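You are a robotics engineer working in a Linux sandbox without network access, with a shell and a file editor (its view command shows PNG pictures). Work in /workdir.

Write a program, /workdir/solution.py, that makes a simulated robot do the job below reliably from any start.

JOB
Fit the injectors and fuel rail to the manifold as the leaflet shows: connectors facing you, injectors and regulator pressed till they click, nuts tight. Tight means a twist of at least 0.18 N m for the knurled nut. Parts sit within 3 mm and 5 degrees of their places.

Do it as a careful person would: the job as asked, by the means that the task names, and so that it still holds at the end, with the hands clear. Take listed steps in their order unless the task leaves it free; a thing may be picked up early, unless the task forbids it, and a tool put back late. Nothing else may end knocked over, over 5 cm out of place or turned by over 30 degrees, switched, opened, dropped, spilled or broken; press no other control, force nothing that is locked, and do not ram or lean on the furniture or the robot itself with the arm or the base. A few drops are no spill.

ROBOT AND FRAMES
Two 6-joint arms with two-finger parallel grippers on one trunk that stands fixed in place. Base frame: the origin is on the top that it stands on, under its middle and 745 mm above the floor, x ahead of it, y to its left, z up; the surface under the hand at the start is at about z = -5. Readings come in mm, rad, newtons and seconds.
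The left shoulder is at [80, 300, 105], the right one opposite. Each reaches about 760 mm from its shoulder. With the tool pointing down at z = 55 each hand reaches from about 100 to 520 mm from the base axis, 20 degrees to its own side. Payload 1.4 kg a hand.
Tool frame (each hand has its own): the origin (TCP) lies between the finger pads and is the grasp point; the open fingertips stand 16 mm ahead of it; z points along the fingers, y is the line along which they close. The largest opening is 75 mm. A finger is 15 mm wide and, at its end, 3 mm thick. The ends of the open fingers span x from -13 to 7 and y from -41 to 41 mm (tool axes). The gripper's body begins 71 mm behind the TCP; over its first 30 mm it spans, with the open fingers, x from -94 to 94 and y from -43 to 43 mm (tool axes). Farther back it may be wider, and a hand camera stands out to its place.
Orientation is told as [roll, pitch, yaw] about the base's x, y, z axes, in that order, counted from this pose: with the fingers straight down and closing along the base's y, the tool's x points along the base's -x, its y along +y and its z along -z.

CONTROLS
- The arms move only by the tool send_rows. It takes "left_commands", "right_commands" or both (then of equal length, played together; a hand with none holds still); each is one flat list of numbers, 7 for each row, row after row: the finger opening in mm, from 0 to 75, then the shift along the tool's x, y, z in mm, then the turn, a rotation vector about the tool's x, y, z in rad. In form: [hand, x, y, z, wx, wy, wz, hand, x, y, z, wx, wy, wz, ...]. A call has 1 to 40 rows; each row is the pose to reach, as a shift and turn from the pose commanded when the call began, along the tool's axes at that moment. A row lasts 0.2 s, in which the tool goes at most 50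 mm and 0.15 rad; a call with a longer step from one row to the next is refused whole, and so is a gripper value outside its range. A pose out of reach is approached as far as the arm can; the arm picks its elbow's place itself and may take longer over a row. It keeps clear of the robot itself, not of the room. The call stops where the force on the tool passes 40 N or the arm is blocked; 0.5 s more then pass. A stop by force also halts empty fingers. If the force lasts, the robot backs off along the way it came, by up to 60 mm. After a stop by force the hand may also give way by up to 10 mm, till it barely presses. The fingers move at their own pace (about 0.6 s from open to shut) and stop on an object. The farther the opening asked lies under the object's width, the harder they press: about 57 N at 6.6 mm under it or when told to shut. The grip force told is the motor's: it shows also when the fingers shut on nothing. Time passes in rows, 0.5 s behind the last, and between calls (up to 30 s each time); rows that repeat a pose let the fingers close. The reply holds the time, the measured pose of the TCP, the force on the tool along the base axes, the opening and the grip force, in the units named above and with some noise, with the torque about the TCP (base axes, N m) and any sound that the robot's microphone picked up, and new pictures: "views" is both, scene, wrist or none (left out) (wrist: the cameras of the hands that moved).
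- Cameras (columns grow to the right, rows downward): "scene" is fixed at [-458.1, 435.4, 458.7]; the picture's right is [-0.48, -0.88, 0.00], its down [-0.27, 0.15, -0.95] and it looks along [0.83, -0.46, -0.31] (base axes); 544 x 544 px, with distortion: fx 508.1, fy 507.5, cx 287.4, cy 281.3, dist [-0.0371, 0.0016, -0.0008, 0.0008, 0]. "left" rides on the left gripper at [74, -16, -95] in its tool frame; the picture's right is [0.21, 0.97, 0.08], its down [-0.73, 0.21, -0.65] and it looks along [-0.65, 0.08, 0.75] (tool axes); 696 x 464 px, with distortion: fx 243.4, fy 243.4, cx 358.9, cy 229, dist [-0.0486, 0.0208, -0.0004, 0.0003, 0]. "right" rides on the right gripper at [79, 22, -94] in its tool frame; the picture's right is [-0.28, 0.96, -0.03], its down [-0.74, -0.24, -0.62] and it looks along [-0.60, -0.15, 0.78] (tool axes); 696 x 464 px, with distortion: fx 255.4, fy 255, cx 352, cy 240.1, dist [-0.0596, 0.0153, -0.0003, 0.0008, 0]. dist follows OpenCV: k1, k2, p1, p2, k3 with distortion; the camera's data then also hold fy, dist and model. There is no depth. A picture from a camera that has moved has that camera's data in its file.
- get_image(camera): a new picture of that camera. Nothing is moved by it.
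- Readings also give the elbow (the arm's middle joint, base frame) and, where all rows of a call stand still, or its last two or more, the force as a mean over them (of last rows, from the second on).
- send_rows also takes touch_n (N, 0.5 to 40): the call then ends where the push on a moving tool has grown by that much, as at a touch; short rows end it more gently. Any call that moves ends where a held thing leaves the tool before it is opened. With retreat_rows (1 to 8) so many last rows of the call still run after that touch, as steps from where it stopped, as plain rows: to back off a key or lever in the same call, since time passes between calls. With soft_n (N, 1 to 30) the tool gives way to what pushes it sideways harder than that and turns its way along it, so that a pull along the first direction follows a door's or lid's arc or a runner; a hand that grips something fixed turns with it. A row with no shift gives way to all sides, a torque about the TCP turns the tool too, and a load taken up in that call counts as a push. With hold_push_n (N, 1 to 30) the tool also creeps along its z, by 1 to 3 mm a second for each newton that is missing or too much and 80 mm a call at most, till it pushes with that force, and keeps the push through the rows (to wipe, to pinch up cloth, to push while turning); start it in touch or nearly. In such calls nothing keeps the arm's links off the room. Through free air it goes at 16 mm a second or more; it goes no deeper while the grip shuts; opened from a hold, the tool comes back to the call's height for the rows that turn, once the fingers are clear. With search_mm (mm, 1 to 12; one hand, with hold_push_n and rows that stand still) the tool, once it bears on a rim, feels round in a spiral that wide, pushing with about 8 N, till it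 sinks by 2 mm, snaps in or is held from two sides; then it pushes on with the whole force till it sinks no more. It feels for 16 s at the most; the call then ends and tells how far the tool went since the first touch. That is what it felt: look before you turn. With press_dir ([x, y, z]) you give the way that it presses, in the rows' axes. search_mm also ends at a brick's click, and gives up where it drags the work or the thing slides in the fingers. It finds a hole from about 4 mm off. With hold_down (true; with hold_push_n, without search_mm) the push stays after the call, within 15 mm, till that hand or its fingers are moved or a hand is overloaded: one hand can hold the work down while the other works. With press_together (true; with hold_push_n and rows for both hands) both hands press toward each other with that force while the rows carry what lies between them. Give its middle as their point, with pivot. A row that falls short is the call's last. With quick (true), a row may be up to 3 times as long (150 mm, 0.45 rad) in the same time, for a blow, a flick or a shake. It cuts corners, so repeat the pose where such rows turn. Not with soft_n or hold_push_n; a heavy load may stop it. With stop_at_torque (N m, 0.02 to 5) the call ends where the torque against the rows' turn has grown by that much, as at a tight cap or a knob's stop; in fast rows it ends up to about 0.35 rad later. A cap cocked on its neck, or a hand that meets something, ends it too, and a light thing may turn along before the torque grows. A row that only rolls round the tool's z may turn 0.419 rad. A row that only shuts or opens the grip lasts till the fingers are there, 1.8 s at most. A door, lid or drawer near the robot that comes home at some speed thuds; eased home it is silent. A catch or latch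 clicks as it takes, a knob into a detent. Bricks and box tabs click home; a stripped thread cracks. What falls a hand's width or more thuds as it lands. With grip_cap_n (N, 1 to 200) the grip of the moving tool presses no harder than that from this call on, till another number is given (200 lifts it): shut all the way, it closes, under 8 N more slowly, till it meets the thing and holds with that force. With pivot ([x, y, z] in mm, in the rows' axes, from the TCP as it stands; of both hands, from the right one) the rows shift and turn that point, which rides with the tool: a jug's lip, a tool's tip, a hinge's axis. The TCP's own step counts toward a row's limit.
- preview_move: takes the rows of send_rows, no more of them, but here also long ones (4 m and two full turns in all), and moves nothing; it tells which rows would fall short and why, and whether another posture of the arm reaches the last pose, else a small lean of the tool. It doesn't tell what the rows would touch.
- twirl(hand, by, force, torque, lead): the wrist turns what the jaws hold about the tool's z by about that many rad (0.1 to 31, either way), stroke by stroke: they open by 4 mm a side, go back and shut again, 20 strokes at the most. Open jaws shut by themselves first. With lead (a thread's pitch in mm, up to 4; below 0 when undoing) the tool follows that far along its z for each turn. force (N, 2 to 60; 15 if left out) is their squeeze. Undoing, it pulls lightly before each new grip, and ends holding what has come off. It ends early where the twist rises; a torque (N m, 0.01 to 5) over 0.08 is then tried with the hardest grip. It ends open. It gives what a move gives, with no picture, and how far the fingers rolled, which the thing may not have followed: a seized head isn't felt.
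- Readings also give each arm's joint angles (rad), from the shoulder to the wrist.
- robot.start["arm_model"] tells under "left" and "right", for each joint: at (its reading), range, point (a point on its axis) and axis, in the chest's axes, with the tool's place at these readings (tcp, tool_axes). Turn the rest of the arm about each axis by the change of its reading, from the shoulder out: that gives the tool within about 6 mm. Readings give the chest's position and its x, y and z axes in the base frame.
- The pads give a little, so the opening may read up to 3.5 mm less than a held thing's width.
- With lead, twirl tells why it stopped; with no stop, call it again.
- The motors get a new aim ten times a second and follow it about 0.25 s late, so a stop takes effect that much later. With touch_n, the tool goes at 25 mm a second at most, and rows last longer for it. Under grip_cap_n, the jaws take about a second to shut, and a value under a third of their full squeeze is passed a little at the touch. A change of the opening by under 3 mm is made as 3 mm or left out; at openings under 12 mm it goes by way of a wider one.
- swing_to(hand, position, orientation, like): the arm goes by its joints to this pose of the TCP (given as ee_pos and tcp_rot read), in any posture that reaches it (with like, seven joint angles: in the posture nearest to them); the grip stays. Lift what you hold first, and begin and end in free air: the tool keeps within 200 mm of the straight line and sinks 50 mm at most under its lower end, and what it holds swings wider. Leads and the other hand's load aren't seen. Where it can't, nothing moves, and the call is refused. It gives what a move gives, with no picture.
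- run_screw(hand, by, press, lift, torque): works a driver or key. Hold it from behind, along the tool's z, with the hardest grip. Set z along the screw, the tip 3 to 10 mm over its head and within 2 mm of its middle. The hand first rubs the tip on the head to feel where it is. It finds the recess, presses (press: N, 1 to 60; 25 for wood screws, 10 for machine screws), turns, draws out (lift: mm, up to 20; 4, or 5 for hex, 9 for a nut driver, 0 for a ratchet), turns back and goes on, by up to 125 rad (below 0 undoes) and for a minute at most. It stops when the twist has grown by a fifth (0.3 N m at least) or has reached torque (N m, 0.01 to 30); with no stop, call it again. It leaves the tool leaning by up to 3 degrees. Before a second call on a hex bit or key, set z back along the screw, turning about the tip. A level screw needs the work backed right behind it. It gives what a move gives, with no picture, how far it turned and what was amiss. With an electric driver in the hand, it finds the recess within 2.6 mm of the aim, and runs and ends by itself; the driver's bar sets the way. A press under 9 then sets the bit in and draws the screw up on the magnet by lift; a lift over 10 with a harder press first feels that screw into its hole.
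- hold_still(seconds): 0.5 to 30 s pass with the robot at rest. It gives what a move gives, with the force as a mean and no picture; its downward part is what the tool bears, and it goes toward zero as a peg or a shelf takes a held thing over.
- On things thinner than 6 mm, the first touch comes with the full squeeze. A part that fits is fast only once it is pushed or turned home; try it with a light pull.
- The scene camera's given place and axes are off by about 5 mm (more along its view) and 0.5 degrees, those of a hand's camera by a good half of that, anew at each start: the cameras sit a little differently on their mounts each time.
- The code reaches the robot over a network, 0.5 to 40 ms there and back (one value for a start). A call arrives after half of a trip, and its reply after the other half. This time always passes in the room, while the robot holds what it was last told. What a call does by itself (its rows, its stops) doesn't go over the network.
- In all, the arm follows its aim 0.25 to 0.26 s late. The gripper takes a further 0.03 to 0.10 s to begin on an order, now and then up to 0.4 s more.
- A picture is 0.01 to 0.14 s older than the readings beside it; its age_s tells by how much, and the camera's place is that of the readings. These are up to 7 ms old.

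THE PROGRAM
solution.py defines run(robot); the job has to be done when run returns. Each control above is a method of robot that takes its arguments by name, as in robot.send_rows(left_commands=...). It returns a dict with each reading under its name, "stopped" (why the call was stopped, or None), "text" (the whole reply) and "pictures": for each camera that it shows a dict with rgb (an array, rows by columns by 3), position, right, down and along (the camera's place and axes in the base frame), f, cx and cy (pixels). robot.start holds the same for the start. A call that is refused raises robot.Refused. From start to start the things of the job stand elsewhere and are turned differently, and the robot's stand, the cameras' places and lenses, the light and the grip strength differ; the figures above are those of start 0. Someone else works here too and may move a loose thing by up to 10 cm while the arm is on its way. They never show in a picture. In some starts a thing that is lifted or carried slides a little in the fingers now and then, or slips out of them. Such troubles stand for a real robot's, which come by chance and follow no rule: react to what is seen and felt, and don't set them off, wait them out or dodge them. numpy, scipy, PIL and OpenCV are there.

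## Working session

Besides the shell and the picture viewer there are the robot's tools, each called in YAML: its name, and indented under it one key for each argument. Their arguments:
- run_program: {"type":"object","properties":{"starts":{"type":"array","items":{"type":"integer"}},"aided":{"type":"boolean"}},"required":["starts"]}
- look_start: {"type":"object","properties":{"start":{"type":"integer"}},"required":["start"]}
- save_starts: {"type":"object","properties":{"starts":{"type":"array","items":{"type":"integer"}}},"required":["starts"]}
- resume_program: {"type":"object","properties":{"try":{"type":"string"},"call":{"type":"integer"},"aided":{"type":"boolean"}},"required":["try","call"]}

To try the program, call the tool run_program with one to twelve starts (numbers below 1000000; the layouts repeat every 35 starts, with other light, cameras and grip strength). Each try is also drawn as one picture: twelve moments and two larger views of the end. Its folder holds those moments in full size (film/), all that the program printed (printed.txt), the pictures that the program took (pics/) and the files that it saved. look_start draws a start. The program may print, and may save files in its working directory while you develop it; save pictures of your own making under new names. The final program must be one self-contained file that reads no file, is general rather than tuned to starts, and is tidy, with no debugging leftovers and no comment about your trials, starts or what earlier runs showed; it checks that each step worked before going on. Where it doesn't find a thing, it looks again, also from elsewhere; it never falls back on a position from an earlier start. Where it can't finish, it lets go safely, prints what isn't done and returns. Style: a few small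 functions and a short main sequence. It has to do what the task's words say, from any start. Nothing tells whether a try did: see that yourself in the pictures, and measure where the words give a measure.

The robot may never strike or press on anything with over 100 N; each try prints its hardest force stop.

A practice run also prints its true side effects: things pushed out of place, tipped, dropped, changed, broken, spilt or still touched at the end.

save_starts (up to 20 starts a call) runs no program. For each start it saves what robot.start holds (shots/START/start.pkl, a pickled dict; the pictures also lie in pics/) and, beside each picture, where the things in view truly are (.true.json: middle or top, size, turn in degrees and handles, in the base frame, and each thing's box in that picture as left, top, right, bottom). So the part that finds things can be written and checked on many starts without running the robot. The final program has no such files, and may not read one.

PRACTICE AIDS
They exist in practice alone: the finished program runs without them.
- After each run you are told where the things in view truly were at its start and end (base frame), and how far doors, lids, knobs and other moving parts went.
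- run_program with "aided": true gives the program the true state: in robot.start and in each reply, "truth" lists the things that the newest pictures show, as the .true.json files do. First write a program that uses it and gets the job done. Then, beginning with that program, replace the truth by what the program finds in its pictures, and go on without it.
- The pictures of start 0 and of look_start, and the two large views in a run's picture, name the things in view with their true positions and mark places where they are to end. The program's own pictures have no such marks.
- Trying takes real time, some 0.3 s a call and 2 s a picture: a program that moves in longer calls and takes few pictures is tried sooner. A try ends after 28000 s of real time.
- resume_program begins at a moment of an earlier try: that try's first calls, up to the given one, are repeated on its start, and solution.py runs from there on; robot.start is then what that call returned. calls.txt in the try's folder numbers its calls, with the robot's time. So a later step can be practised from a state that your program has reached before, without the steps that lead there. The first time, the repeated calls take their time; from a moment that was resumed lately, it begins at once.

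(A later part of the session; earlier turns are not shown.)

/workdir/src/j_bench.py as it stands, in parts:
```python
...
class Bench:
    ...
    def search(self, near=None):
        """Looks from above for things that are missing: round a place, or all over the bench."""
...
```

```bash
cd /workdir; grep -c "least=0.68" src/j_bench.py; python3 - <<'E'
import glob,re,collections,numpy as np
np.set_printoptions(suppress=True,linewidth=200,precision=2)
W=collections.defaultdict(list);R=collections.defaultdict(list)
for f in sorted(glob.glob('runs/03[5-9]*/out.txt')+glob.glob('runs/04*/out.txt')):
    for l in open(f):
        m=re.search(r'refit (\w+) \S+ (\S+)',l)
        if m: r=float(m[2])
        m=re.search(r'grip (\w+) width (\S+) of (\S+)',l)
        if m: W[m[1]].append(float(m[2])-float(m[3]));R[m[1]].append(r)
for k in W: print(k,len(W[k]),'w',np.sort(W[k])[:4],np.median(W[k]).round(1),np.sort(W[k])[-8:],'refit',np.sort(R[k])[:9],np.median(R[k]))
E
```

```text
1
seal 293 w [-21.5 -20.4 -20.1 -19.6] -4.8 [-2.8  1.9  3.5  8.8  9.3  9.7 10.2 10.5] refit [0.   0.   0.   0.33 0.33 0.5  0.51 0.52 0.56] 1.18
spacer 100 w [-2.1 -2.  -2.  -2. ] -1.3 [-0.7 -0.7 -0.7 -0.6 -0.6 -0.6 -0.6 -0.5] refit [0.59 0.7  0.89 0.9  0.91 0.94 0.98 0.99 0.99] 1.44
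injector 264 w [-1.7 -1.7 -1.7 -1.7] -1.2 [-0.2 -0.1  0.1  0.1  0.2  0.3  0.5  0.7] refit [0.84 0.85 0.97 0.98 0.99 1.04 1.04 1.04 1.06] 1.32
rail 238 w [-18.9   0.1   1.8   1.9] 2.3 [2.4 2.4 2.4 2.5 2.5 2.5 2.5 3.2] refit [0.48 0.57 0.57 0.57 0.63 0.63 0.67 0.68 0.7 ] 1.03
nut 115 w [-1.5 -1.5 -1.5 -1.5] -1.1 [-0.7 -0.7 -0.7 -0.7 -0.6 -0.6 -0.6 -0.4] refit [0.52 0.64 0.67 0.77 0.79 0.82 0.84 0.85 0.87] 1.06
regulator 64 w [-1.8 -1.7 -1.5 -1.4] -0.9 [-0.3 -0.3 -0.2 -0.1  6.6  6.7  6.7  7. ] refit [0.49 0.81 0.86 1.01 1.04 1.06 1.06 1.07 1.08] 1.34
```

```bash
cd /workdir && wc -l src/* && cat src/k_grip.py
```

```text
    81 src/a_geom.py
    63 src/b_kin.py
   285 src/c_arm.py
   105 src/d_cal.py
   119 src/e_shape.py
    51 src/f_models.py
    83 src/g_fit.py
   331 src/h_find.py
   103 src/i_move.py
   170 src/j_bench.py
   284 src/k_grip.py
   290 src/l_job.py
  1965 total


# ---------------------------------------------------------------- taking and carrying

# The point gripped, how far ahead of the TCP it lies, the width there, how much wider the fingers open, and a cost.
Hold = collections.namedtuple("Hold", "point depth width spare cost axes", defaults=[np.eye(3)])
MAKESHIFT = 3
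HOLDS = {"seal": [Hold(5.5 * Z, 16, 20, 12, 0), Hold(5.5 * Z, 16, 20, 6, 1), Hold(7.5 * Z, 16, 20, 8, 2), Hold(5 * Z, 13, 20, 6, MAKESHIFT)],
         "spacer": [Hold(54 * Z, 8, 18.8, 12, 0)] + [Hold(z * Z, 13, 18.8, 6, MAKESHIFT) for z in (10, 33, 57)],
         "injector": [Hold(78 * Z, 11, 12, 12, 0), Hold(28 * Z, 11, 19, 12, 0.7),
                      Hold((-17.5, 0, 52.4), 11, 12, 9, MAKESHIFT, about(Y, -np.pi / 2))]
         + [Hold(z * Z, 13.5, width, 6, MAKESHIFT + abs(z - 45) / 50) for z, width in ((10, 9.6), (26, 19), (39, 20), (76, 12))],
         "nut": [Hold(6 * Z, 16, 25.6, 12, 0), Hold(9.5 * Z, 13, 25.6, 6, 2)],
         "regulator": [Hold(40 * Z, 9, 31.4, 12, 0), Hold(42 * Z, 10, 31.4, 12, 0.3), Hold(27 * Z, 6, 40, 12, 1.5),
                       Hold(37.5 * Z, 13, 31.4, 6, MAKESHIFT)],
         "rail": [Hold((0, y, 23), 8, 17.6, 12, abs(y + 10) / 30) for y in (-10, 15, -35)]
         + [Hold((0, y, 23), 13, 17.6, 6, MAKESHIFT + abs(y + 10) / 30) for y in (-10, 25, -45)]
         + [Hold((0, -10, 23.4), 12, 17.8, 10, MAKESHIFT, about(Y, side * np.pi / 2)) for side in (-1, 1)]}
# Tilts at which a toppled thing may be put down on its way back to standing; from the slight ones it rocks upright.
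HALFWAY = {"seal": [0.75], "nut": [np.pi / 2], "spacer": [np.pi / 2], "rail": [-0.3, 0.6, -np.pi / 2]}
SQUEEZE = {"seal": 7, "spacer": 35, "injector": 45, "nut": 25, "regulator": 45, "rail": 200}
PITCHES, YAWS = np.radians(np.arange(-180, 180, 7.5)), np.radians(np.arange(0, 360, 7.5))
HOVER, ASKEW = 40, 0.45


class Grips:
    """All the tool poses, in a thing's own frame, in which the fingers may close on it: by hold, pitch and yaw."""

    def __init__(self, kind, scale):
        points, depths, widths, spares, costs, axes = map(np.array, zip(*HOLDS[kind.name]))
        turns = pose(axes=about(Z, YAWS) @ about(Y, PITCHES[:, None]) @ DOWN)
        self.tools = pose(scale * points, axes)[:, None, None] @ turns @ pose(-depths[:, None] * Z - 0.5 * X)[:, None, None]
        self.widths, self.openings = scale * widths, scale * widths + spares
        self.proper = (costs[:, None, None] < MAKESHIFT) & (PITCHES[:, None] > -1.45) & (PITCHES[:, None] < 1.8)

        def gaps(openings, rises):
            return np.array([[kind.shape.gap(apply(shifted(row, np.outer(rises, Z)[:, None]), hand_balls(round(opening))[:, :3]), 2).min((0, 2))
                              for row in tools] for tools, opening in zip(self.tools, openings)])
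        clear = (gaps(self.widths + 1.5, [0]) > 0) & (kind.shape.gap(apply(self.tools, [CAMERA])[..., 0, :], 30) > 28)
        flat = kind.name in ("seal", "nut", "rail")
        self.costs = np.where(clear, costs[:, None, None] + (3 if flat else 0.4) * PITCHES[:, None] ** 2, np.inf)
        self.frees = gaps(self.widths + 12, [10, 20, 35]) > 1


grips_for = functools.lru_cache(maxsize=None)(Grips)


def tool_costs(arm, tools, width, opening, solid, lift, wanted=True, least=0.6):
    """How awkward it is to come down to each tool pose from so far above; infinite where it can't be done."""
    result = np.full(tools.shape[:-2], np.inf)
    wanted = wanted & (apply(tools, np.vstack((fingers(round(opening)) + PALM).solids))[..., 2].min(-1) > -0.5)
    q = arm.joints_for(shifted(tools[wanted], np.outer([0, 0.2, 0.55, 1], lift * Z)[:, None]))
    margins = arm.margin(q).min(0)
    costs = np.where(margins > 0.025, 4 * np.maximum(0.2 - margins, 0) + 2.5 * np.maximum(0.85 - q[0, :, 2], 0)
                     + 10 * np.maximum(0.65 - q[-1, :, 2], 0) + 2 * np.maximum(q[0, :, 2] + q[0, :, 3] / 2 - 2.8, 0)
                     + 3 * ramp(TRUNK.gap((tools[wanted] @ arm.mount)[:, :3, 3], 52), 52, 30)
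                     + sum(2 * np.exp(-(norm((q[0] - bad) * LEVERS) / 150) ** 2) for bad in arm.shunned), np.inf)
    for level, opening in [(q[0], width + 2), *((level, opening) for level in q)]:
        left = np.flatnonzero(np.isfinite(costs))
        for batch in (left[first:first + 200] for first in range(0, len(left), 200)):
            gaps, heights = clearance(arm, level[batch], opening, solid, most=6)
            costs[batch] += np.where((gaps > least) & (heights > -0.6), 0.04 * np.maximum(6 - gaps, 0) ** 2 + 3 * (gaps < 0.6), np.inf)
    result[wanted] = costs
    return result


def yaw_costs(kind, exact):
    """The cost of putting a thing down turned about its axis, by yaw at taking and yaw at putting."""
    turns = abs((YAWS - YAWS[:, None] + np.pi) % (2 * np.pi) - np.pi)
    return 0 * turns if kind.round else np.where(turns < 0.01, 0, np.inf) if exact else 0.3 * turns


class Transfer:
    """The ways in which one arm can take a thing from where it lies."""

    def __init__(self, bench, arm, thing, start, anyhow=False):
        self.arm, self.kind, self.grips = arm, thing.kind, grips_for(thing.kind, bench.scale)
        other = bench.other(arm)
        self.solid = sum(bench.screens(thing), arm_shape(other, other.true_joints(PARK, 0)))
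        wanted = np.isfinite(self.grips.costs) & (self.grips.proper | anyhow)
        self.taking = self.costs(start, HOVER, wanted, -2 if anyhow else 0.6) + self.grips.costs

    def costs(self, t, lift, wanted, least=0.6):
        tools = t @ self.grips.tools
        wanted = wanted & ((abs(tools[..., 2, 1]) < ASKEW) | (self.kind.name == "rail"))
        return 4 * abs(tools[..., 2, 1]) + [tool_costs(self.arm, tools[k], width, self.grips.openings[k], self.solid, lift, wanted[k], least)
                                            for k, width in enumerate(self.grips.widths)]

    def blindness(self, place):
        """For each grip at a place, the cost of the hand's camera looking from behind something or from too low."""
        eyes = (place @ self.grips.tools @ self.arm.mount)[..., :3, 3]
        hidden = np.mean([self.solid.hides(point, eyes.reshape(-1, 3)) for point in apply(place, 9 * circle(8))], 0)
        return 2 * hidden.reshape(eyes.shape[:-1]) + 1.2 * ramp(eyes[..., 2], 125, 100)

    def to(self, place, lift, final):
        """The cheapest way to a place: cost, arm, number of the hold, tool in the thing's frame, and the thing's pose there."""
        turning = yaw_costs(self.kind, exact=self.kind.name == "rail" or not final)
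        taking = np.where((self.grips.frees | (place[2, 2] < 0.99)) & (self.grips.proper | (not final)), self.taking, np.inf)[..., None] + turning
        putting = self.costs(shifted(place, 3 * final * Z), lift - 3 * final, np.isfinite(taking.min(-2)))
        if final:
            putting = 2 * (putting + self.grips.costs) + self.blindness(shifted(place, (lift - 7) * Z))
        total = taking + putting[..., None, :]
        hold, pitch, taken, put = np.unravel_index(total.argmin(), total.shape)
        tools = self.grips.tools[hold, pitch]
        return total.min(), self.arm, hold, tools[taken], place @ tools[put] @ inverse(tools[taken])


def cheapest(transfers, place, lift, final):
    return min((transfer.to(place, lift, final) for transfer in transfers), key=lambda way: way[0])


def free_places(bench, thing):
    """Resting poses on the bench with room round them, the roomiest and handiest first."""
    spots = RANDOM.uniform([150, -420, 0], [420, 420, 0], (600, 3))
    rests = thing.kind.rests
    if thing.kind.name in HALFWAY:
        rests = thing.kind.resting(np.outer([0] + HALFWAY[thing.kind.name] * int(thing.pose[2, 2] < 0.5), Y))
    places = pose(spots, about(Z, RANDOM.uniform(-np.pi, np.pi, 600))) @ RANDOM.choice(rests, 600)
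    room = sum(bench.screens(thing), Shape()).gap(apply(places, thing.kind.shape.skin(10)), 50).min(1)
    return places[[k for k in np.argsort(abs(spots[:, 1]) / 12 - room) if room[k] > 12]]


def plan(bench, thing, place, lift):
    """A way to the place or, failing that, to a spot on the bench from which there is one. Tells which it is."""
    transfers = [Transfer(bench, arm, thing, thing.pose, anyhow=True) for arm in bench.arms]
    best = cheapest(transfers, place, lift, True) if place is not None else (np.inf,)
    least, direct, tried = best[0] - 1.2, True, 0
    for spot in free_places(bench, thing)[:150] if least > min(transfer.taking.min() for transfer in transfers) + 2.5 else []:
        there = cheapest(transfers, spot, HOVER, False)
        if there[0] < least:
            on = [Transfer(bench, arm, thing, there[4]) for arm in bench.arms] if place is not None else []
            cost, tried = there[0] + (min(cheapest(on, place, lift, True)[0], 100 - 80 * spot[2, 2]) if on else 0), tried + 1
            if cost < least:
                least, best, direct = cost, there, False
            if tried >= (6 if least < 20 else 20 if least < 60 else 40):
                break
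    if np.isinf(best[0]):
        raise Hemmed(f"no hand can take the {thing.kind.name}")
    log('plan', thing.kind.name, thing.middle, 'direct' if direct else 'relay', '%.2f' % best[0], best[1].name, 'hold', best[2], 'pitch %.0f' % np.degrees(np.arctan2(best[3][2, 0], -best[3][2, 2])), best[4][:3, 3])  # DBG
    return direct, *best[1:]


def drawn_back(tool):
    """The pose near a grip from which the open hand can go straight up, with no finger under the thing."""
    return tool @ pose(-18 * Z * (abs(tool[2, 1]) > ASKEW + 0.05))


def way_out(bench, thing):
    """The shortest slide after which a thing can go straight up, as the arms' mounts overhang the bench."""
    slides = np.multiply.outer(np.arange(0, 160, 8), circle(16))
    skins = apply(thing.pose, thing.kind.shape.skin(4)) + slides[:, :, None]
    under = np.minimum(TRUNK.gap(skins + 20 * Z, 6), TRUNK.gap(skins + 45 * Z, 6)).min(-1) < 5
    room = sum(bench.screens(thing), Shape()).gap(skins + 5 * Z, 2).min(-1)
    barred = np.minimum.accumulate(room) < room[0] - 1
    return slides.reshape(-1, 3)[np.argmin(norm(slides) + 1000 * under + 300 * barred)]


def take(bench, arm, thing, hold, tool):
    """Looks at a thing from just above it and, unless it is seen to have shifted, grips it and lifts it."""
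    grips, expected = grips_for(thing.kind, bench.scale), thing.pose
    bench.approach(arm, thing.pose @ tool, HOVER, grips.openings[hold])
    picture = arm.look()
    in_view = sum(bench.screens(thing), Shape()).hides(picture.eye, apply(thing.pose, thing.kind.inside)).mean() < 0.4
    if in_view and arm.doubt(arm.motors) > 1:
        align(picture, thing.kind.shape, thing.pose, bench.screens(thing), 0)
    if not bench.refit(thing, [picture]) and in_view:
        raise Moved(f"the {thing.kind.name} is gone")
    if norm((thing.pose @ tool - expected @ tool)[:3, 3]) > 5 + thing.kind.radius / 40:
        return
    near = drawn_back(thing.pose @ tool)
    arm.settle(shifted(near, 32 * Z), 2, tries=2)
    arm.settle(shifted(near, 14 * Z), 1.5)
    arm.settle(near, 1.2, tries=3, speed=5)
    if not np.allclose(near, thing.pose @ tool):
        arm.settle(thing.pose @ tool, 1.2, tries=3, speed=5)
    arm.set_jaws(0, SQUEEZE[thing.kind.name])
    log('  grip', thing.kind.name, 'width', arm.width, 'of %.1f' % grips.widths[hold], arm.reply[arm.name + '_finger_force'], 'off', (inverse(thing.pose @ tool) @ arm.tool)[:3, 3])  # DBG
    if not (-9 if thing.kind.name == "seal" else -4.5) < arm.width - grips.widths[hold] < 3:
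        arm.set_jaws(grips.openings[hold])
        arm.rise(HOVER)
        raise Moved(f"the fingers missed the {thing.kind.name}")
    slid = (inverse(arm.tool) @ thing.pose @ tool)[:3, 3] * [1, 0, 1]
    arm.part, thing.fast = thing, False
    arm.grip = arm.first_grip = shifted(inverse(tool), slid)
    if (slide := way_out(bench, thing)).any():
        thing.pose = shifted(thing.pose, slide)
        arm.trace(shifted(arm.tool, 4 * Z), shifted(arm.tool, slide + 4 * Z), speed=5)
    arm.rise(HOVER)


def let_go(arm):
    """Opens the hand and takes it up. The cap on the grip stays till then, as a harder squeeze would pop a seal out."""
    squeeze, arm.part.pose, arm.part = SQUEEZE[arm.part.kind.name], arm.held, None
    arm.trace(arm.tool)
    arm.set_jaws(arm.width + 13, squeeze)
    log('  let go', arm.opening, arm.width)  # DBG
    arm.bias = np.zeros(6)
    arm.trace(drawn_back(arm.tool), speed=5, grip_cap_n=200)
    arm.rise(60)


def sight(bench, arm):
    """Measures with both cameras how a thing that is held over the manifold sits in the hand."""
    kind, pictures = arm.part.kind, [bench.register(hand.look()) for hand in bench.arms]
    screens = bench.screens() + [(fingers(round(arm.width)) + PALM + PALM.moved(pose([-3, 0, 6]))).moved(arm.tool)]
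    first, pads, across, fits = arm.tool @ arm.first_grip, apply(arm.tool, [10 * Z])[0], arm.first_grip[1] * [1, 1, 1, 0], []
    squash = np.eye(4) - np.outer(across, across) * (1 - (arm.width + 1) / (20 * bench.scale) if kind.name == "seal" else 0)
    for slide, tries, worth in (2.5, 60, 1), (6, 200, 0.75):
        twists = leeway(first, [slide, 0.5, slide], [0.012, 0.025 * slide, 0.012], pads, arm.tool[:3, :3])
        t, support, _ = fit(kind.shape, first @ squash, pictures, twists, screens, tries, 7 + 2 * slide)
        fits.append((worth * support, t @ np.linalg.inv(squash)))
        if support > 0.8 * kind.support:
            break
    support, t = max(fits, key=lambda one: one[0])
    log('    sight', kind.name, '%.2f' % support, len(fits), (twist_between(arm.held, t).reshape(2, 3) @ arm.tool[:3, :3] * [[1], [57]]).ravel())  # DBG
    snap('sight', kind, t @ squash, pictures, screens)  # DBG
    if support > 0.4 * kind.support:
        arm.grip = inverse(arm.tool) @ t


def put_down(bench, arm, place):
    thing, tool = arm.part, place @ inverse(arm.grip)
    bench.approach(arm, tool, HOVER)
    arm.settle(shifted(tool, 8 * Z), 2)
    arm.trace(shifted(tool, -1.5 * Z), speed=3)
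    let_go(arm)
    thing.pose = place
    if thing.kind.name in ("seal", "rail") and place[2, 2] < 0.99:
        raise Moved(f"the {thing.kind.name} was left to rock")


def bring(bench, thing, place, lift):
    """Carries a thing to so far above a place, by way of the bench if need be. Returns the arm and the pose to reach."""
    for _ in range(5):
        direct, arm, hold, tool, goal = plan(bench, thing, place, lift)
        take(bench, arm, thing, hold, tool)
        if arm.part and direct:
            bench.approach(arm, goal @ tool, lift)
            return arm, goal
        if arm.part:
            put_down(bench, arm, goal)
    raise Mishap(f"the {thing.kind.name} can't be brought to its place")


def plan_shove(bench, arm, thing):
    """The best stroke by which the shut fingers push a thing toward open ground: its cost, the arm, and the first and last pose."""
    count, skin, ways, solid = 50000, apply(thing.pose, thing.kind.shape.skin(3)), circle(36), bench.solid(arm, thing)
    room = sum(bench.screens(thing), Shape()).gap(skin + np.multiply.outer([0, 15, 30, 45], ways)[:, :, None], 40).min(-1)
    costs = np.where(room.min(0) > min(room[0, 0], 2) - 2, norm(thing.middle + 45 * ways - 250 * X) / 30 - room[-1] / 15, np.inf)
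    k, behind, share = RANDOM.integers(36, size=count), RANDOM.uniform(8, 55, (count, 1)), RANDOM.uniform(0.1, 0.6, count)
    tips = thing.middle * [1, 1, 0] + np.outer(skin[:, 2].min() + share * np.ptp(skin[:, 2]), Z) - behind * ways[k]
    firsts = pose(tips, spin(RANDOM.normal(size=(count, 3)) * [0.5, 0.5, 0]) @ about(Z, RANDOM.choice(YAWS, count)) @ DOWN) @ pose(-16 * Z)
    costs = costs[k] + behind[:, 0] / 15 + share + tool_costs(arm, firsts, 0, 2, solid + thing.shape, HOVER, np.isfinite(costs[k]))
    for part in 0.35, 0.7, 1:
        lasts = shifted(firsts, part * (behind + 30) * ways[k])
        costs += tool_costs(arm, lasts, 0, 2, solid, 20, np.isfinite(costs)) / 3
    return costs.min(), arm, firsts[costs.argmin()], lasts[costs.argmin()]


def shove(bench, thing):
    for arm in bench.arms:
        bench.park(arm)
    cost, arm, first, last = min((plan_shove(bench, arm, thing) for arm in bench.arms), key=lambda way: way[0])
    if np.isinf(cost):
        raise Hemmed(f"no hand can get at the {thing.kind.name}")
    log('shove', thing.kind.name, arm.name, '%.2f' % cost, first[:3, 3], last[:3, 3], first[:3, 2])  # DBG
    bench.approach(arm, first, HOVER, 1)
    arm.settle(shifted(first, 14 * Z), 1.5)
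    arm.settle(first, 1.5, tries=2, speed=5)
    arm.trace(last, speed=2.5)
    arm.rise(HOVER)
    thing.pose = shifted(thing.pose, (last - first)[:3, 3] / 2)
    raise Moved(f"the {thing.kind.name} was pushed along")


def set_aside(bench, thing):
    """Puts a thing where there is room round it; if no hand can take it, it is pushed."""
    try:
        _, arm, hold, tool, goal = plan(bench, thing, None, HOVER)
    except Hemmed:
        return shove(bench, thing)
    take(bench, arm, thing, hold, tool)
    if arm.part:
        put_down(bench, arm, goal)
```

```bash
cd /workdir && cat src/l_job.py && cat build.py
```

```text
# ---------------------------------------------------------------- fitting the parts

# Heights in the manifold's drawing: of the seat's rim, below which the part has entered, and of its end place;
# then how far off the middle it may be when it has entered, and the push with which it is set in.
Seat = collections.namedtuple("Seat", "rim entered end play push")
SEATS = {"seal": Seat(4, 6, 0, 1.6, 0), "spacer": Seat(STUD_TOP, 93, 4, 3, 1), "injector": Seat(9.6, 7.3, -8.8, 5, 8),
         "rail": Seat(STUD_TOP - 6, 87, RAIL_HEIGHT, 3, 10), "nut": Seat(STUD_TOP, 95, 74, 2, 2), "regulator": Seat(110, 111, 100, 1.4, 9)}
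TIGHT = 0.32


def offset(site, t):
    """How far a pose is off a site: sideways, upward, by tilt and by turn."""
    local = inverse(site) @ t
    return norm(local[:2, 3]), local[2, 3], np.arccos(min(local[2, 2], 1)), np.arctan2(local[1, 0], local[0, 0])


def inspect(bench, arm, thing):
    """Measures with both cameras where a thing is on the manifold."""
    pictures = bench.view([arm, bench.other(arm)], apply(thing.pose, thing.kind.shape.skin(7)), thing)
    if not bench.refit(thing, [bench.register(picture) for picture in pictures], tumbled=True):
        raise Moved(f"the {thing.kind.name} is not where it was put")


def watch(bench, arm):
    """Brings the other hand's camera to where it sees the held thing, from another side than this hand's."""
    points = apply(arm.held, arm.part.kind.shape.skin(7) * [1.15, 1.15, 1])
    poor = [999 * Y] if arm.part.kind.radius < 25 else [999 * X, 999 * Z]
    bench.view([bench.other(arm)], points[points[:, 2] < np.median(points[:, 2])], arm.part, apply(arm.tool, [arm.mount[:3, 3], *poor]))


def feel_in(bench, arm, goal, seat):
    """Lowers the held thing into the mouth of its seat; if it lands on the rim, measures and tries again."""
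    rim, entered = (np.array(seat[:2]) - seat.end) * bench.scale
    for attempt in range(12):
        if arm.settle(shifted(goal, (rim + 9) * Z) @ inverse(arm.grip), 2, arm.grip[:3, 3], 7) > 5:
            break
        if attempt % 4 == 0:
            watch(bench, arm)
        sight(bench, arm)
        if not attempt: save_state(bench, 'over ' + arm.part.kind.name)  # DBG
        tool = shifted(goal, RANDOM.normal(size=3) * [1, 1, 0] * min(0.15 * attempt, 0.8)) @ inverse(arm.grip)
        if arm.settle(shifted(tool, (rim + 3.5) * Z), 1.1, arm.grip[:3, 3], 3, 3) > 5 and attempt > 2:
            break
        before = (arm.held - goal)[:3, 3] - rim * Z  # DBG
        arm.trace(shifted(tool, (entered - 4) * Z), speed=1.5)
        felt = (arm.held - goal)[:3, 3] - rim * Z  # DBG
        if seat.push and (arm.held - goal)[2, 3] < entered + 1:
            sight(bench, arm)
        aside, height, _, _ = offset(pose(goal[:3, 3]), arm.held)
        log('    feel', before, '->', felt, 'seen', (arm.held - goal)[:3, 3] - rim * Z, arm.reply[arm.name + '_ft_force'], true(arm.part, arm))  # DBG
        if aside < seat.play and height < entered:
            return
        arm.rise(rim + 6 - height)
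    raise Mishap(f"the {arm.part.kind.name} doesn't go in")


def press(arm, force, point, tool=None):
    """Goes down to a tool pose while it presses at a point, and eases off again. Tells whether it clicked."""
    tool = arm.tool if tool is None else tool
    arm.trace(shifted(tool, -Z), speed=(norm((tool - arm.tool)[:3, 3]) + 1) / 12, lean=arm.lean(-force * Z, point))
    clicked = arm.heard_click()
    log('    press', force, (arm.tool - tool)[:3, 3], arm.reply[arm.name + '_ft_force'], clicked)  # DBG
    arm.play(np.linspace(arm.aim, arm.aim_for(arm.motors), 5)[1:])
    return clicked or arm.heard_click()


def leant(bench, rail, site, lift):
    """The rail's site, leant about the lugs as far as a wrist needs it to hold the rail so high above there."""
    lugs, angles = bench.scale * np.array([STUDS[0][0], 0, 8]), np.linspace(0, 0.12, 5)
    places = site @ pose(lugs, about(Y, -angles)) @ pose(-lugs)
    costs = [min(Transfer(bench, arm, rail, shifted(place, (lift - HOVER) * Z)).taking.min() for arm in bench.arms) for place in places]
    return places[np.argmin(costs + 18 * angles)]


def set_in(bench, thing, site):
    """Brings a thing to its site and sets it in far enough to stay there."""
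    seat = SEATS[thing.kind.name]
    lift = (seat.rim - seat.end) * bench.scale + 18
    place = leant(bench, thing, site, lift) if thing.kind.name == "rail" else site
    arm, goal = bring(bench, thing, place, lift)
    for _ in range(4):
        feel_in(bench, arm, goal, seat)
        if seat.push:
            bench.park(bench.other(arm))
            thing.fast = press(arm, seat.push, site[:3, 3], site @ inverse(place) @ goal @ inverse(arm.grip))
        if not seat.push or thing.fast or offset(site, arm.held)[1] < (seat.rim - 2.5 - seat.end) * bench.scale:
            let_go(arm)
            return arm
    raise Mishap(f"the {thing.kind.name} can't be pushed in")


def reach(bench, thing, force=0.0, turn=0.0):
    """Brings a hand over a thing that it can press with the force and turn. Returns arm, hold, tool and possible turn."""
    ways, step = [], YAWS[1] * np.sign(turn)
    for arm in bench.arms:
        transfer = Transfer(bench, arm, thing, thing.pose)
        q = np.nan_to_num(arm.joints_for(thing.pose @ transfer.grips.tools))
        lean = -force * arm.jacobian(q, thing.middle)[..., 2, :] / STIFFNESS / 1000
        costs = worst = transfer.taking + 3 * norm(lean) + 30 * np.maximum(0.02 - arm.margin(q + lean), 0)
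        for count in range(min(int(np.ceil(abs(turn) / YAWS[1])), 28) + 1):
            worst = np.maximum(worst, np.roll(costs, -count * int(np.sign(turn)), -1))
            total = worst + norm((q - arm.joints) * LEVERS) / 1000 + 3 * max(abs(turn) - abs(count * step), 0)
            best = np.unravel_index(total.argmin(), total.shape)
            ways.append((total[best], arm, best[0], transfer.grips.tools[best], min(turn, count * step, key=abs)))
    cost, arm, hold, tool, turn = min(ways, key=lambda way: way[0])
    if np.isinf(cost):
        raise Mishap(f"no hand can get at the {thing.kind.name}")
    log('  reach', thing.kind.name, '%.2f' % cost, arm.name, 'hold', hold, 'pitch %.0f' % np.degrees(np.arctan2(tool[2, 0], -tool[2, 2])), 'turn %.0f' % np.degrees(turn))  # DBG
    bench.approach(arm, thing.pose @ tool, HOVER, grips_for(thing.kind, bench.scale).openings[hold])
    bench.register(arm.look())
    return arm, hold, tool, turn


def push_seal(bench, thing, site):
    """Pushes a seal that lies on its ring down into it, with the fingertips."""
    thing.pose = shifted(site, 3 * Z)
    arm, _, tool, _ = reach(bench, thing, 20)
    arm.opening = 9
    arm.settle(shifted(thing.pose @ tool, 11 * Z), 1.2)
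    arm.trace(shifted(thing.pose @ tool, 2 * Z), speed=2)
    log('    touch', (arm.tool - thing.pose @ tool)[:3, 3], arm.reply[arm.name + '_ft_force'], arm.width)  # DBG
    press(arm, 18, thing.middle, thing.pose @ tool)
    thing.pose = shifted(site, Z)
    arm.rise(HOVER)
    return arm


def close_on(bench, thing, site, force, turn):
    """Grips a thing that stands in its seat. Returns the arm, its pose with the thing upright, and the possible turn."""
    leaning, (_, height, _, yaw) = thing.pose, offset(site, thing.pose)
    thing.pose = site @ pose(height * Z, about(Z, yaw))
    arm, _, tool, turn = reach(bench, thing, force, turn)
    near = pose((leaning @ tool)[:3, 3], (thing.pose @ tool)[:3, :3])
    arm.settle(shifted(near, 20 * Z), 1.5)
    arm.settle(near, 1.5, tries=2, speed=5)
    arm.set_jaws(0)
    return arm, thing.pose @ tool, turn


def swivel(arm, tool, site, first, last):
    """Takes the hand round a site's axis, between two angles counted from a tool pose."""
    angles = np.linspace(first, last, 2 + int(abs(last - first) / 0.12))[1:]
    tools = site @ pose(axes=about(Z, angles)) @ inverse(site) @ tool
    arm.trace(*tools, speed=44)
    return tools[-1]


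def click_in(bench, thing, site):
    """Turns a thing in its seat the right way round, and then presses it till it clicks."""
    _, height, _, yaw = offset(site, thing.pose)
    wanted, home = 0 if thing.kind.round or abs(yaw) < 0.03 else -yaw, thing.fast and height < 1.5
    arm, tool, turn = close_on(bench, thing, site, 0 if home else 28, wanted)
    if turn:
        tool = swivel(arm, tool, site, 0, turn)
        thing.pose = thing.pose @ pose(axes=about(Z, turn))
    if turn == wanted and not home:
        thing.fast = any(press(arm, force, site[:3, 3], shifted(tool, -height * Z)) for force in (15, 22, 28, 34)) or thing.fast or height < 1
        thing.pose = shifted(thing.pose, -height * Z)
    arm.set_jaws(arm.width + 14)
    arm.rise(HOVER)
    return arm


def widest_stroke(bench, arm, nut):
    """The widest turn that an arm can give a nut in one go, and the tool pose midway through it."""
    step, width = np.radians(2.5), grips_for(nut.kind, bench.scale).widths[0]
    yaws, pitches = step * np.arange(-72, 72), step * np.arange(-18, 4)[:, None]
    tools = nut.pose @ pose(8.5 * bench.scale * Z, about(Z, yaws) @ about(Y, pitches) @ DOWN) @ pose([-0.5, 0, -16])
    runs = 1 * np.isfinite(tool_costs(arm, tools, width, width + 6, sum(bench.screens(nut), Shape()), 8))
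    for k in range(1, len(yaws)):
        runs[:, k] *= runs[:, k - 1] + 1
    pitch, last = np.unravel_index((runs - 7 * abs(pitches)).argmax(), runs.shape)
    return step * (runs[pitch, last] - 1), arm, tools[pitch, last - runs[pitch, last] // 2]


def screw_down(bench, nut, site):
    """Runs a nut some turns down its stud, in short strokes beside the rail, or until it is tight."""
    height, width = offset(site, nut.pose)[1], grips_for(nut.kind, bench.scale).widths[0]
    nut.pose = shifted(site, max(height - 4, -1) * Z)
    stroke, arm, tool = max((widest_stroke(bench, arm, nut) for arm in bench.arms), key=lambda way: way[0])
    if stroke < 0.15:
        raise Mishap("no hand can turn the nut")
    log('  stroke %.1f' % height, arm.name, np.degrees([stroke, np.arccos(-tool[2, 2])]))  # DBG
    bench.approach(arm, tool, 35, width + 7)
    bench.register(arm.look())
    above, angle = arm.within_reach(shifted(tool, 8 * Z) @ pose(-6 * Z)), 0
    arm.settle(above, 1.5)
    arm.settle(tool, 1.5, tries=2, speed=5)
    for _ in range(int(22 / stroke)):
        arm.learn(swivel(arm, tool, site, angle, stroke / 2), 0.25)
        miss = arm.tool[:3, 3] + 16 * arm.tool[:3, 2] - tool[:3, 3] - 16 * tool[:3, 2]  # DBG
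        arm.set_jaws(0, 30 if height > 6.5 else 200)
        angle = stroke * RANDOM.uniform(-0.15, 0.2)
        swivel(arm, tool, site, stroke / 2, angle)
        nut.fast = arm.width > width - 5 and arm.reply[arm.name + "_torque"][2] > TIGHT
        log('      s', miss, arm.width, arm.reply[arm.name + '_finger_force'], arm.reply[arm.name + '_torque'])  # DBG
        if not nut.fast:
            swivel(arm, tool, site, angle, angle := -stroke / 2)
        arm.set_jaws(width + 6)
        if nut.fast:
            break
    swivel(arm, tool, site, angle, 0)
    arm.trace(above, arm.within_reach(shifted(above, 20 * Z)))
    return arm


def recover(bench, thing, mishap):
    """Puts back what a hand still holds, gets the hands clear, and looks for a thing that is lost."""
    log('MISHAP', mishap, [f.name for f in traceback.extract_tb(mishap.__traceback__)][1:], true(thing))  # DBG
    save_state(bench, 'mishap')  # DBG
    thing.mishaps += 1
    lost = isinstance(mishap, Moved) or any(arm.part and arm.width < 4 for arm in bench.arms)
    if bench.latest and not isinstance(mishap, Hemmed):
        bench.latest[0].shunned.append(bench.latest[1])
    for arm in bench.arms:
        with contextlib.suppress(Mishap):
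            if arm.part and arm.width > 4:
                arm.rise(HOVER)
                put_down(bench, arm, arm.part.pose)
        with contextlib.suppress(Mishap):
            if arm.part:
                lost = True
                let_go(arm)
            elif min(clearance(arm, arm.joints[None], arm.width, sum(bench.screens(), Shape()))) < 10:
                arm.set_jaws(arm.width + 8)
                arm.rise(HOVER)
    if lost or thing.mishaps % 3 == 0:
        bench.find_again(thing)


def in_the_way(bench, thing, site):
    """The nearest other loose part at the site. For a thing that is hemmed in: the nearest beside it, or else itself."""
    room = thing.shape if thing.hemmed else thing.kind.shape.moved(site)
    gaps = {other: room.gap(apply(other.pose, other.kind.skin), 60).min() + 25 * other.mishaps * thing.hemmed
            for other in bench.things if other is not thing and not other.fitted and other.kind.name in SEATS}
    return min((other for other in gaps if gaps[other] < (45 if thing.hemmed else 15)), key=gaps.get, default=thing if thing.hemmed else None)


def sits(thing, site):
    aside, height, tilt, yaw = offset(site, thing.pose)
    log('  inspect', thing.kind.name, 'aside %.1f height %.1f tilt %.1f yaw %.1f' % (aside, height, 57.3 * tilt, 57.3 * yaw), thing.fast, true(thing))  # DBG
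    return ((thing.fast or thing.kind.name in ("seal", "spacer", "rail")) and -4 < height < (1.5 if thing.kind.name == "seal" else 2.8)
            and aside < 2.5 and tilt < 0.07 and (thing.kind.round or abs(yaw) < 0.045))


def install(bench, name, at, finish):
    """Works at one site until a part is seen to sit there as it should."""
    seat, entered, unsure = SEATS[name], False, False
    site = bench.site(at, seat.end)
    for arm in bench.arms:
        arm.shunned.clear()
    for _ in range(24):
        thing = min(bench.loose(name), key=lambda thing: (way := norm((thing.pose - site)[:3, 3])) + 200 * thing.mishaps * (way > 20))
        aside, height, tilt, _ = offset(site, thing.pose)
        entered = (aside < (9 if thing.fast else 4 if seat.push else 3) and tilt < (0.2 if entered else 0.42)
                   and height < (seat.entered - seat.end) * bench.scale + 1)
        blocker, thing.hemmed = None if entered else in_the_way(bench, thing, site), False
        try:
            if blocker:
                set_aside(bench, blocker)
            else:
                inspect(bench, bench.arms[0] if unsure and entered else (finish if entered else set_in)(bench, thing, site), thing)
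                thing.fitted, unsure = sits(thing, site), False
                save_state(bench, ('done ' if thing.fitted else 'seen ') + name)  # DBG
        except (Mishap, ValueError) as mishap:
            thing.hemmed = isinstance(mishap, Hemmed) or (isinstance(mishap, Moved) and thing.mishaps > 1)
            thing.fast, unsure = thing.fast or any(arm.heard_click() for arm in bench.arms), not unsure
            recover(bench, blocker or thing, mishap)
        if thing.fitted:
            return
    raise Mishap(f"a {name} could not be fitted")


STEPS = [("seal", PORTS, push_seal), ("spacer", STUDS, set_in), ("injector", PORTS, click_in), ("rail", [(0, 0)], click_in),
         ("nut", STUDS, screw_down), ("regulator", [SOCKET], click_in)]


def run(robot):
    left, bench = [(name, at, finish) for name, sites, finish in STEPS for at in sites], None
    try:
        bench = Bench([Arm(robot, name) for name in ("left", "right")])
        while left:
            install(bench, *left[0])
            del left[0]
    except (Mishap, ValueError) as mishap:
        print(f"Stopped, as {mishap}. Not fitted: {', '.join(step[0] for step in left)}.")
    for arm in bench.arms if bench else ():
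        bench.park(arm)
# build.py [probe.py [state.pkl]] -> solution.py ; no args: final (DBG lines stripped)
import os,sys,glob,base64,zlib
s=''.join(open(f).read() for f in sorted(glob.glob('/workdir/src/*.py')))
if len(sys.argv)==1: s=''.join(l for l in s.splitlines(True) if not l.rstrip().endswith('# DBG'))
else:
    s+=open('/workdir/dbg.py').read()
    s+='STATE=%s\n'%('pickle.loads(zlib.decompress(base64.b64decode(%r)))'%base64.b64encode(zlib.compress(open(sys.argv[2],'rb').read())) if len(sys.argv)>2 else None)
    s+='STATES=[%s]\n'%','.join('pickle.loads(zlib.decompress(base64.b64decode(%r)))'%base64.b64encode(zlib.compress(open(f,'rb').read())) for f in glob.glob('/workdir/st/*.pkl')*(len(sys.argv)==2 and 'FRESH' not in os.environ))
    s+=open(sys.argv[1]).read()
open('/workdir/solution.py','w').write(s);compile(s,'solution.py','exec');print(len(s.splitlines()),'lines')
```

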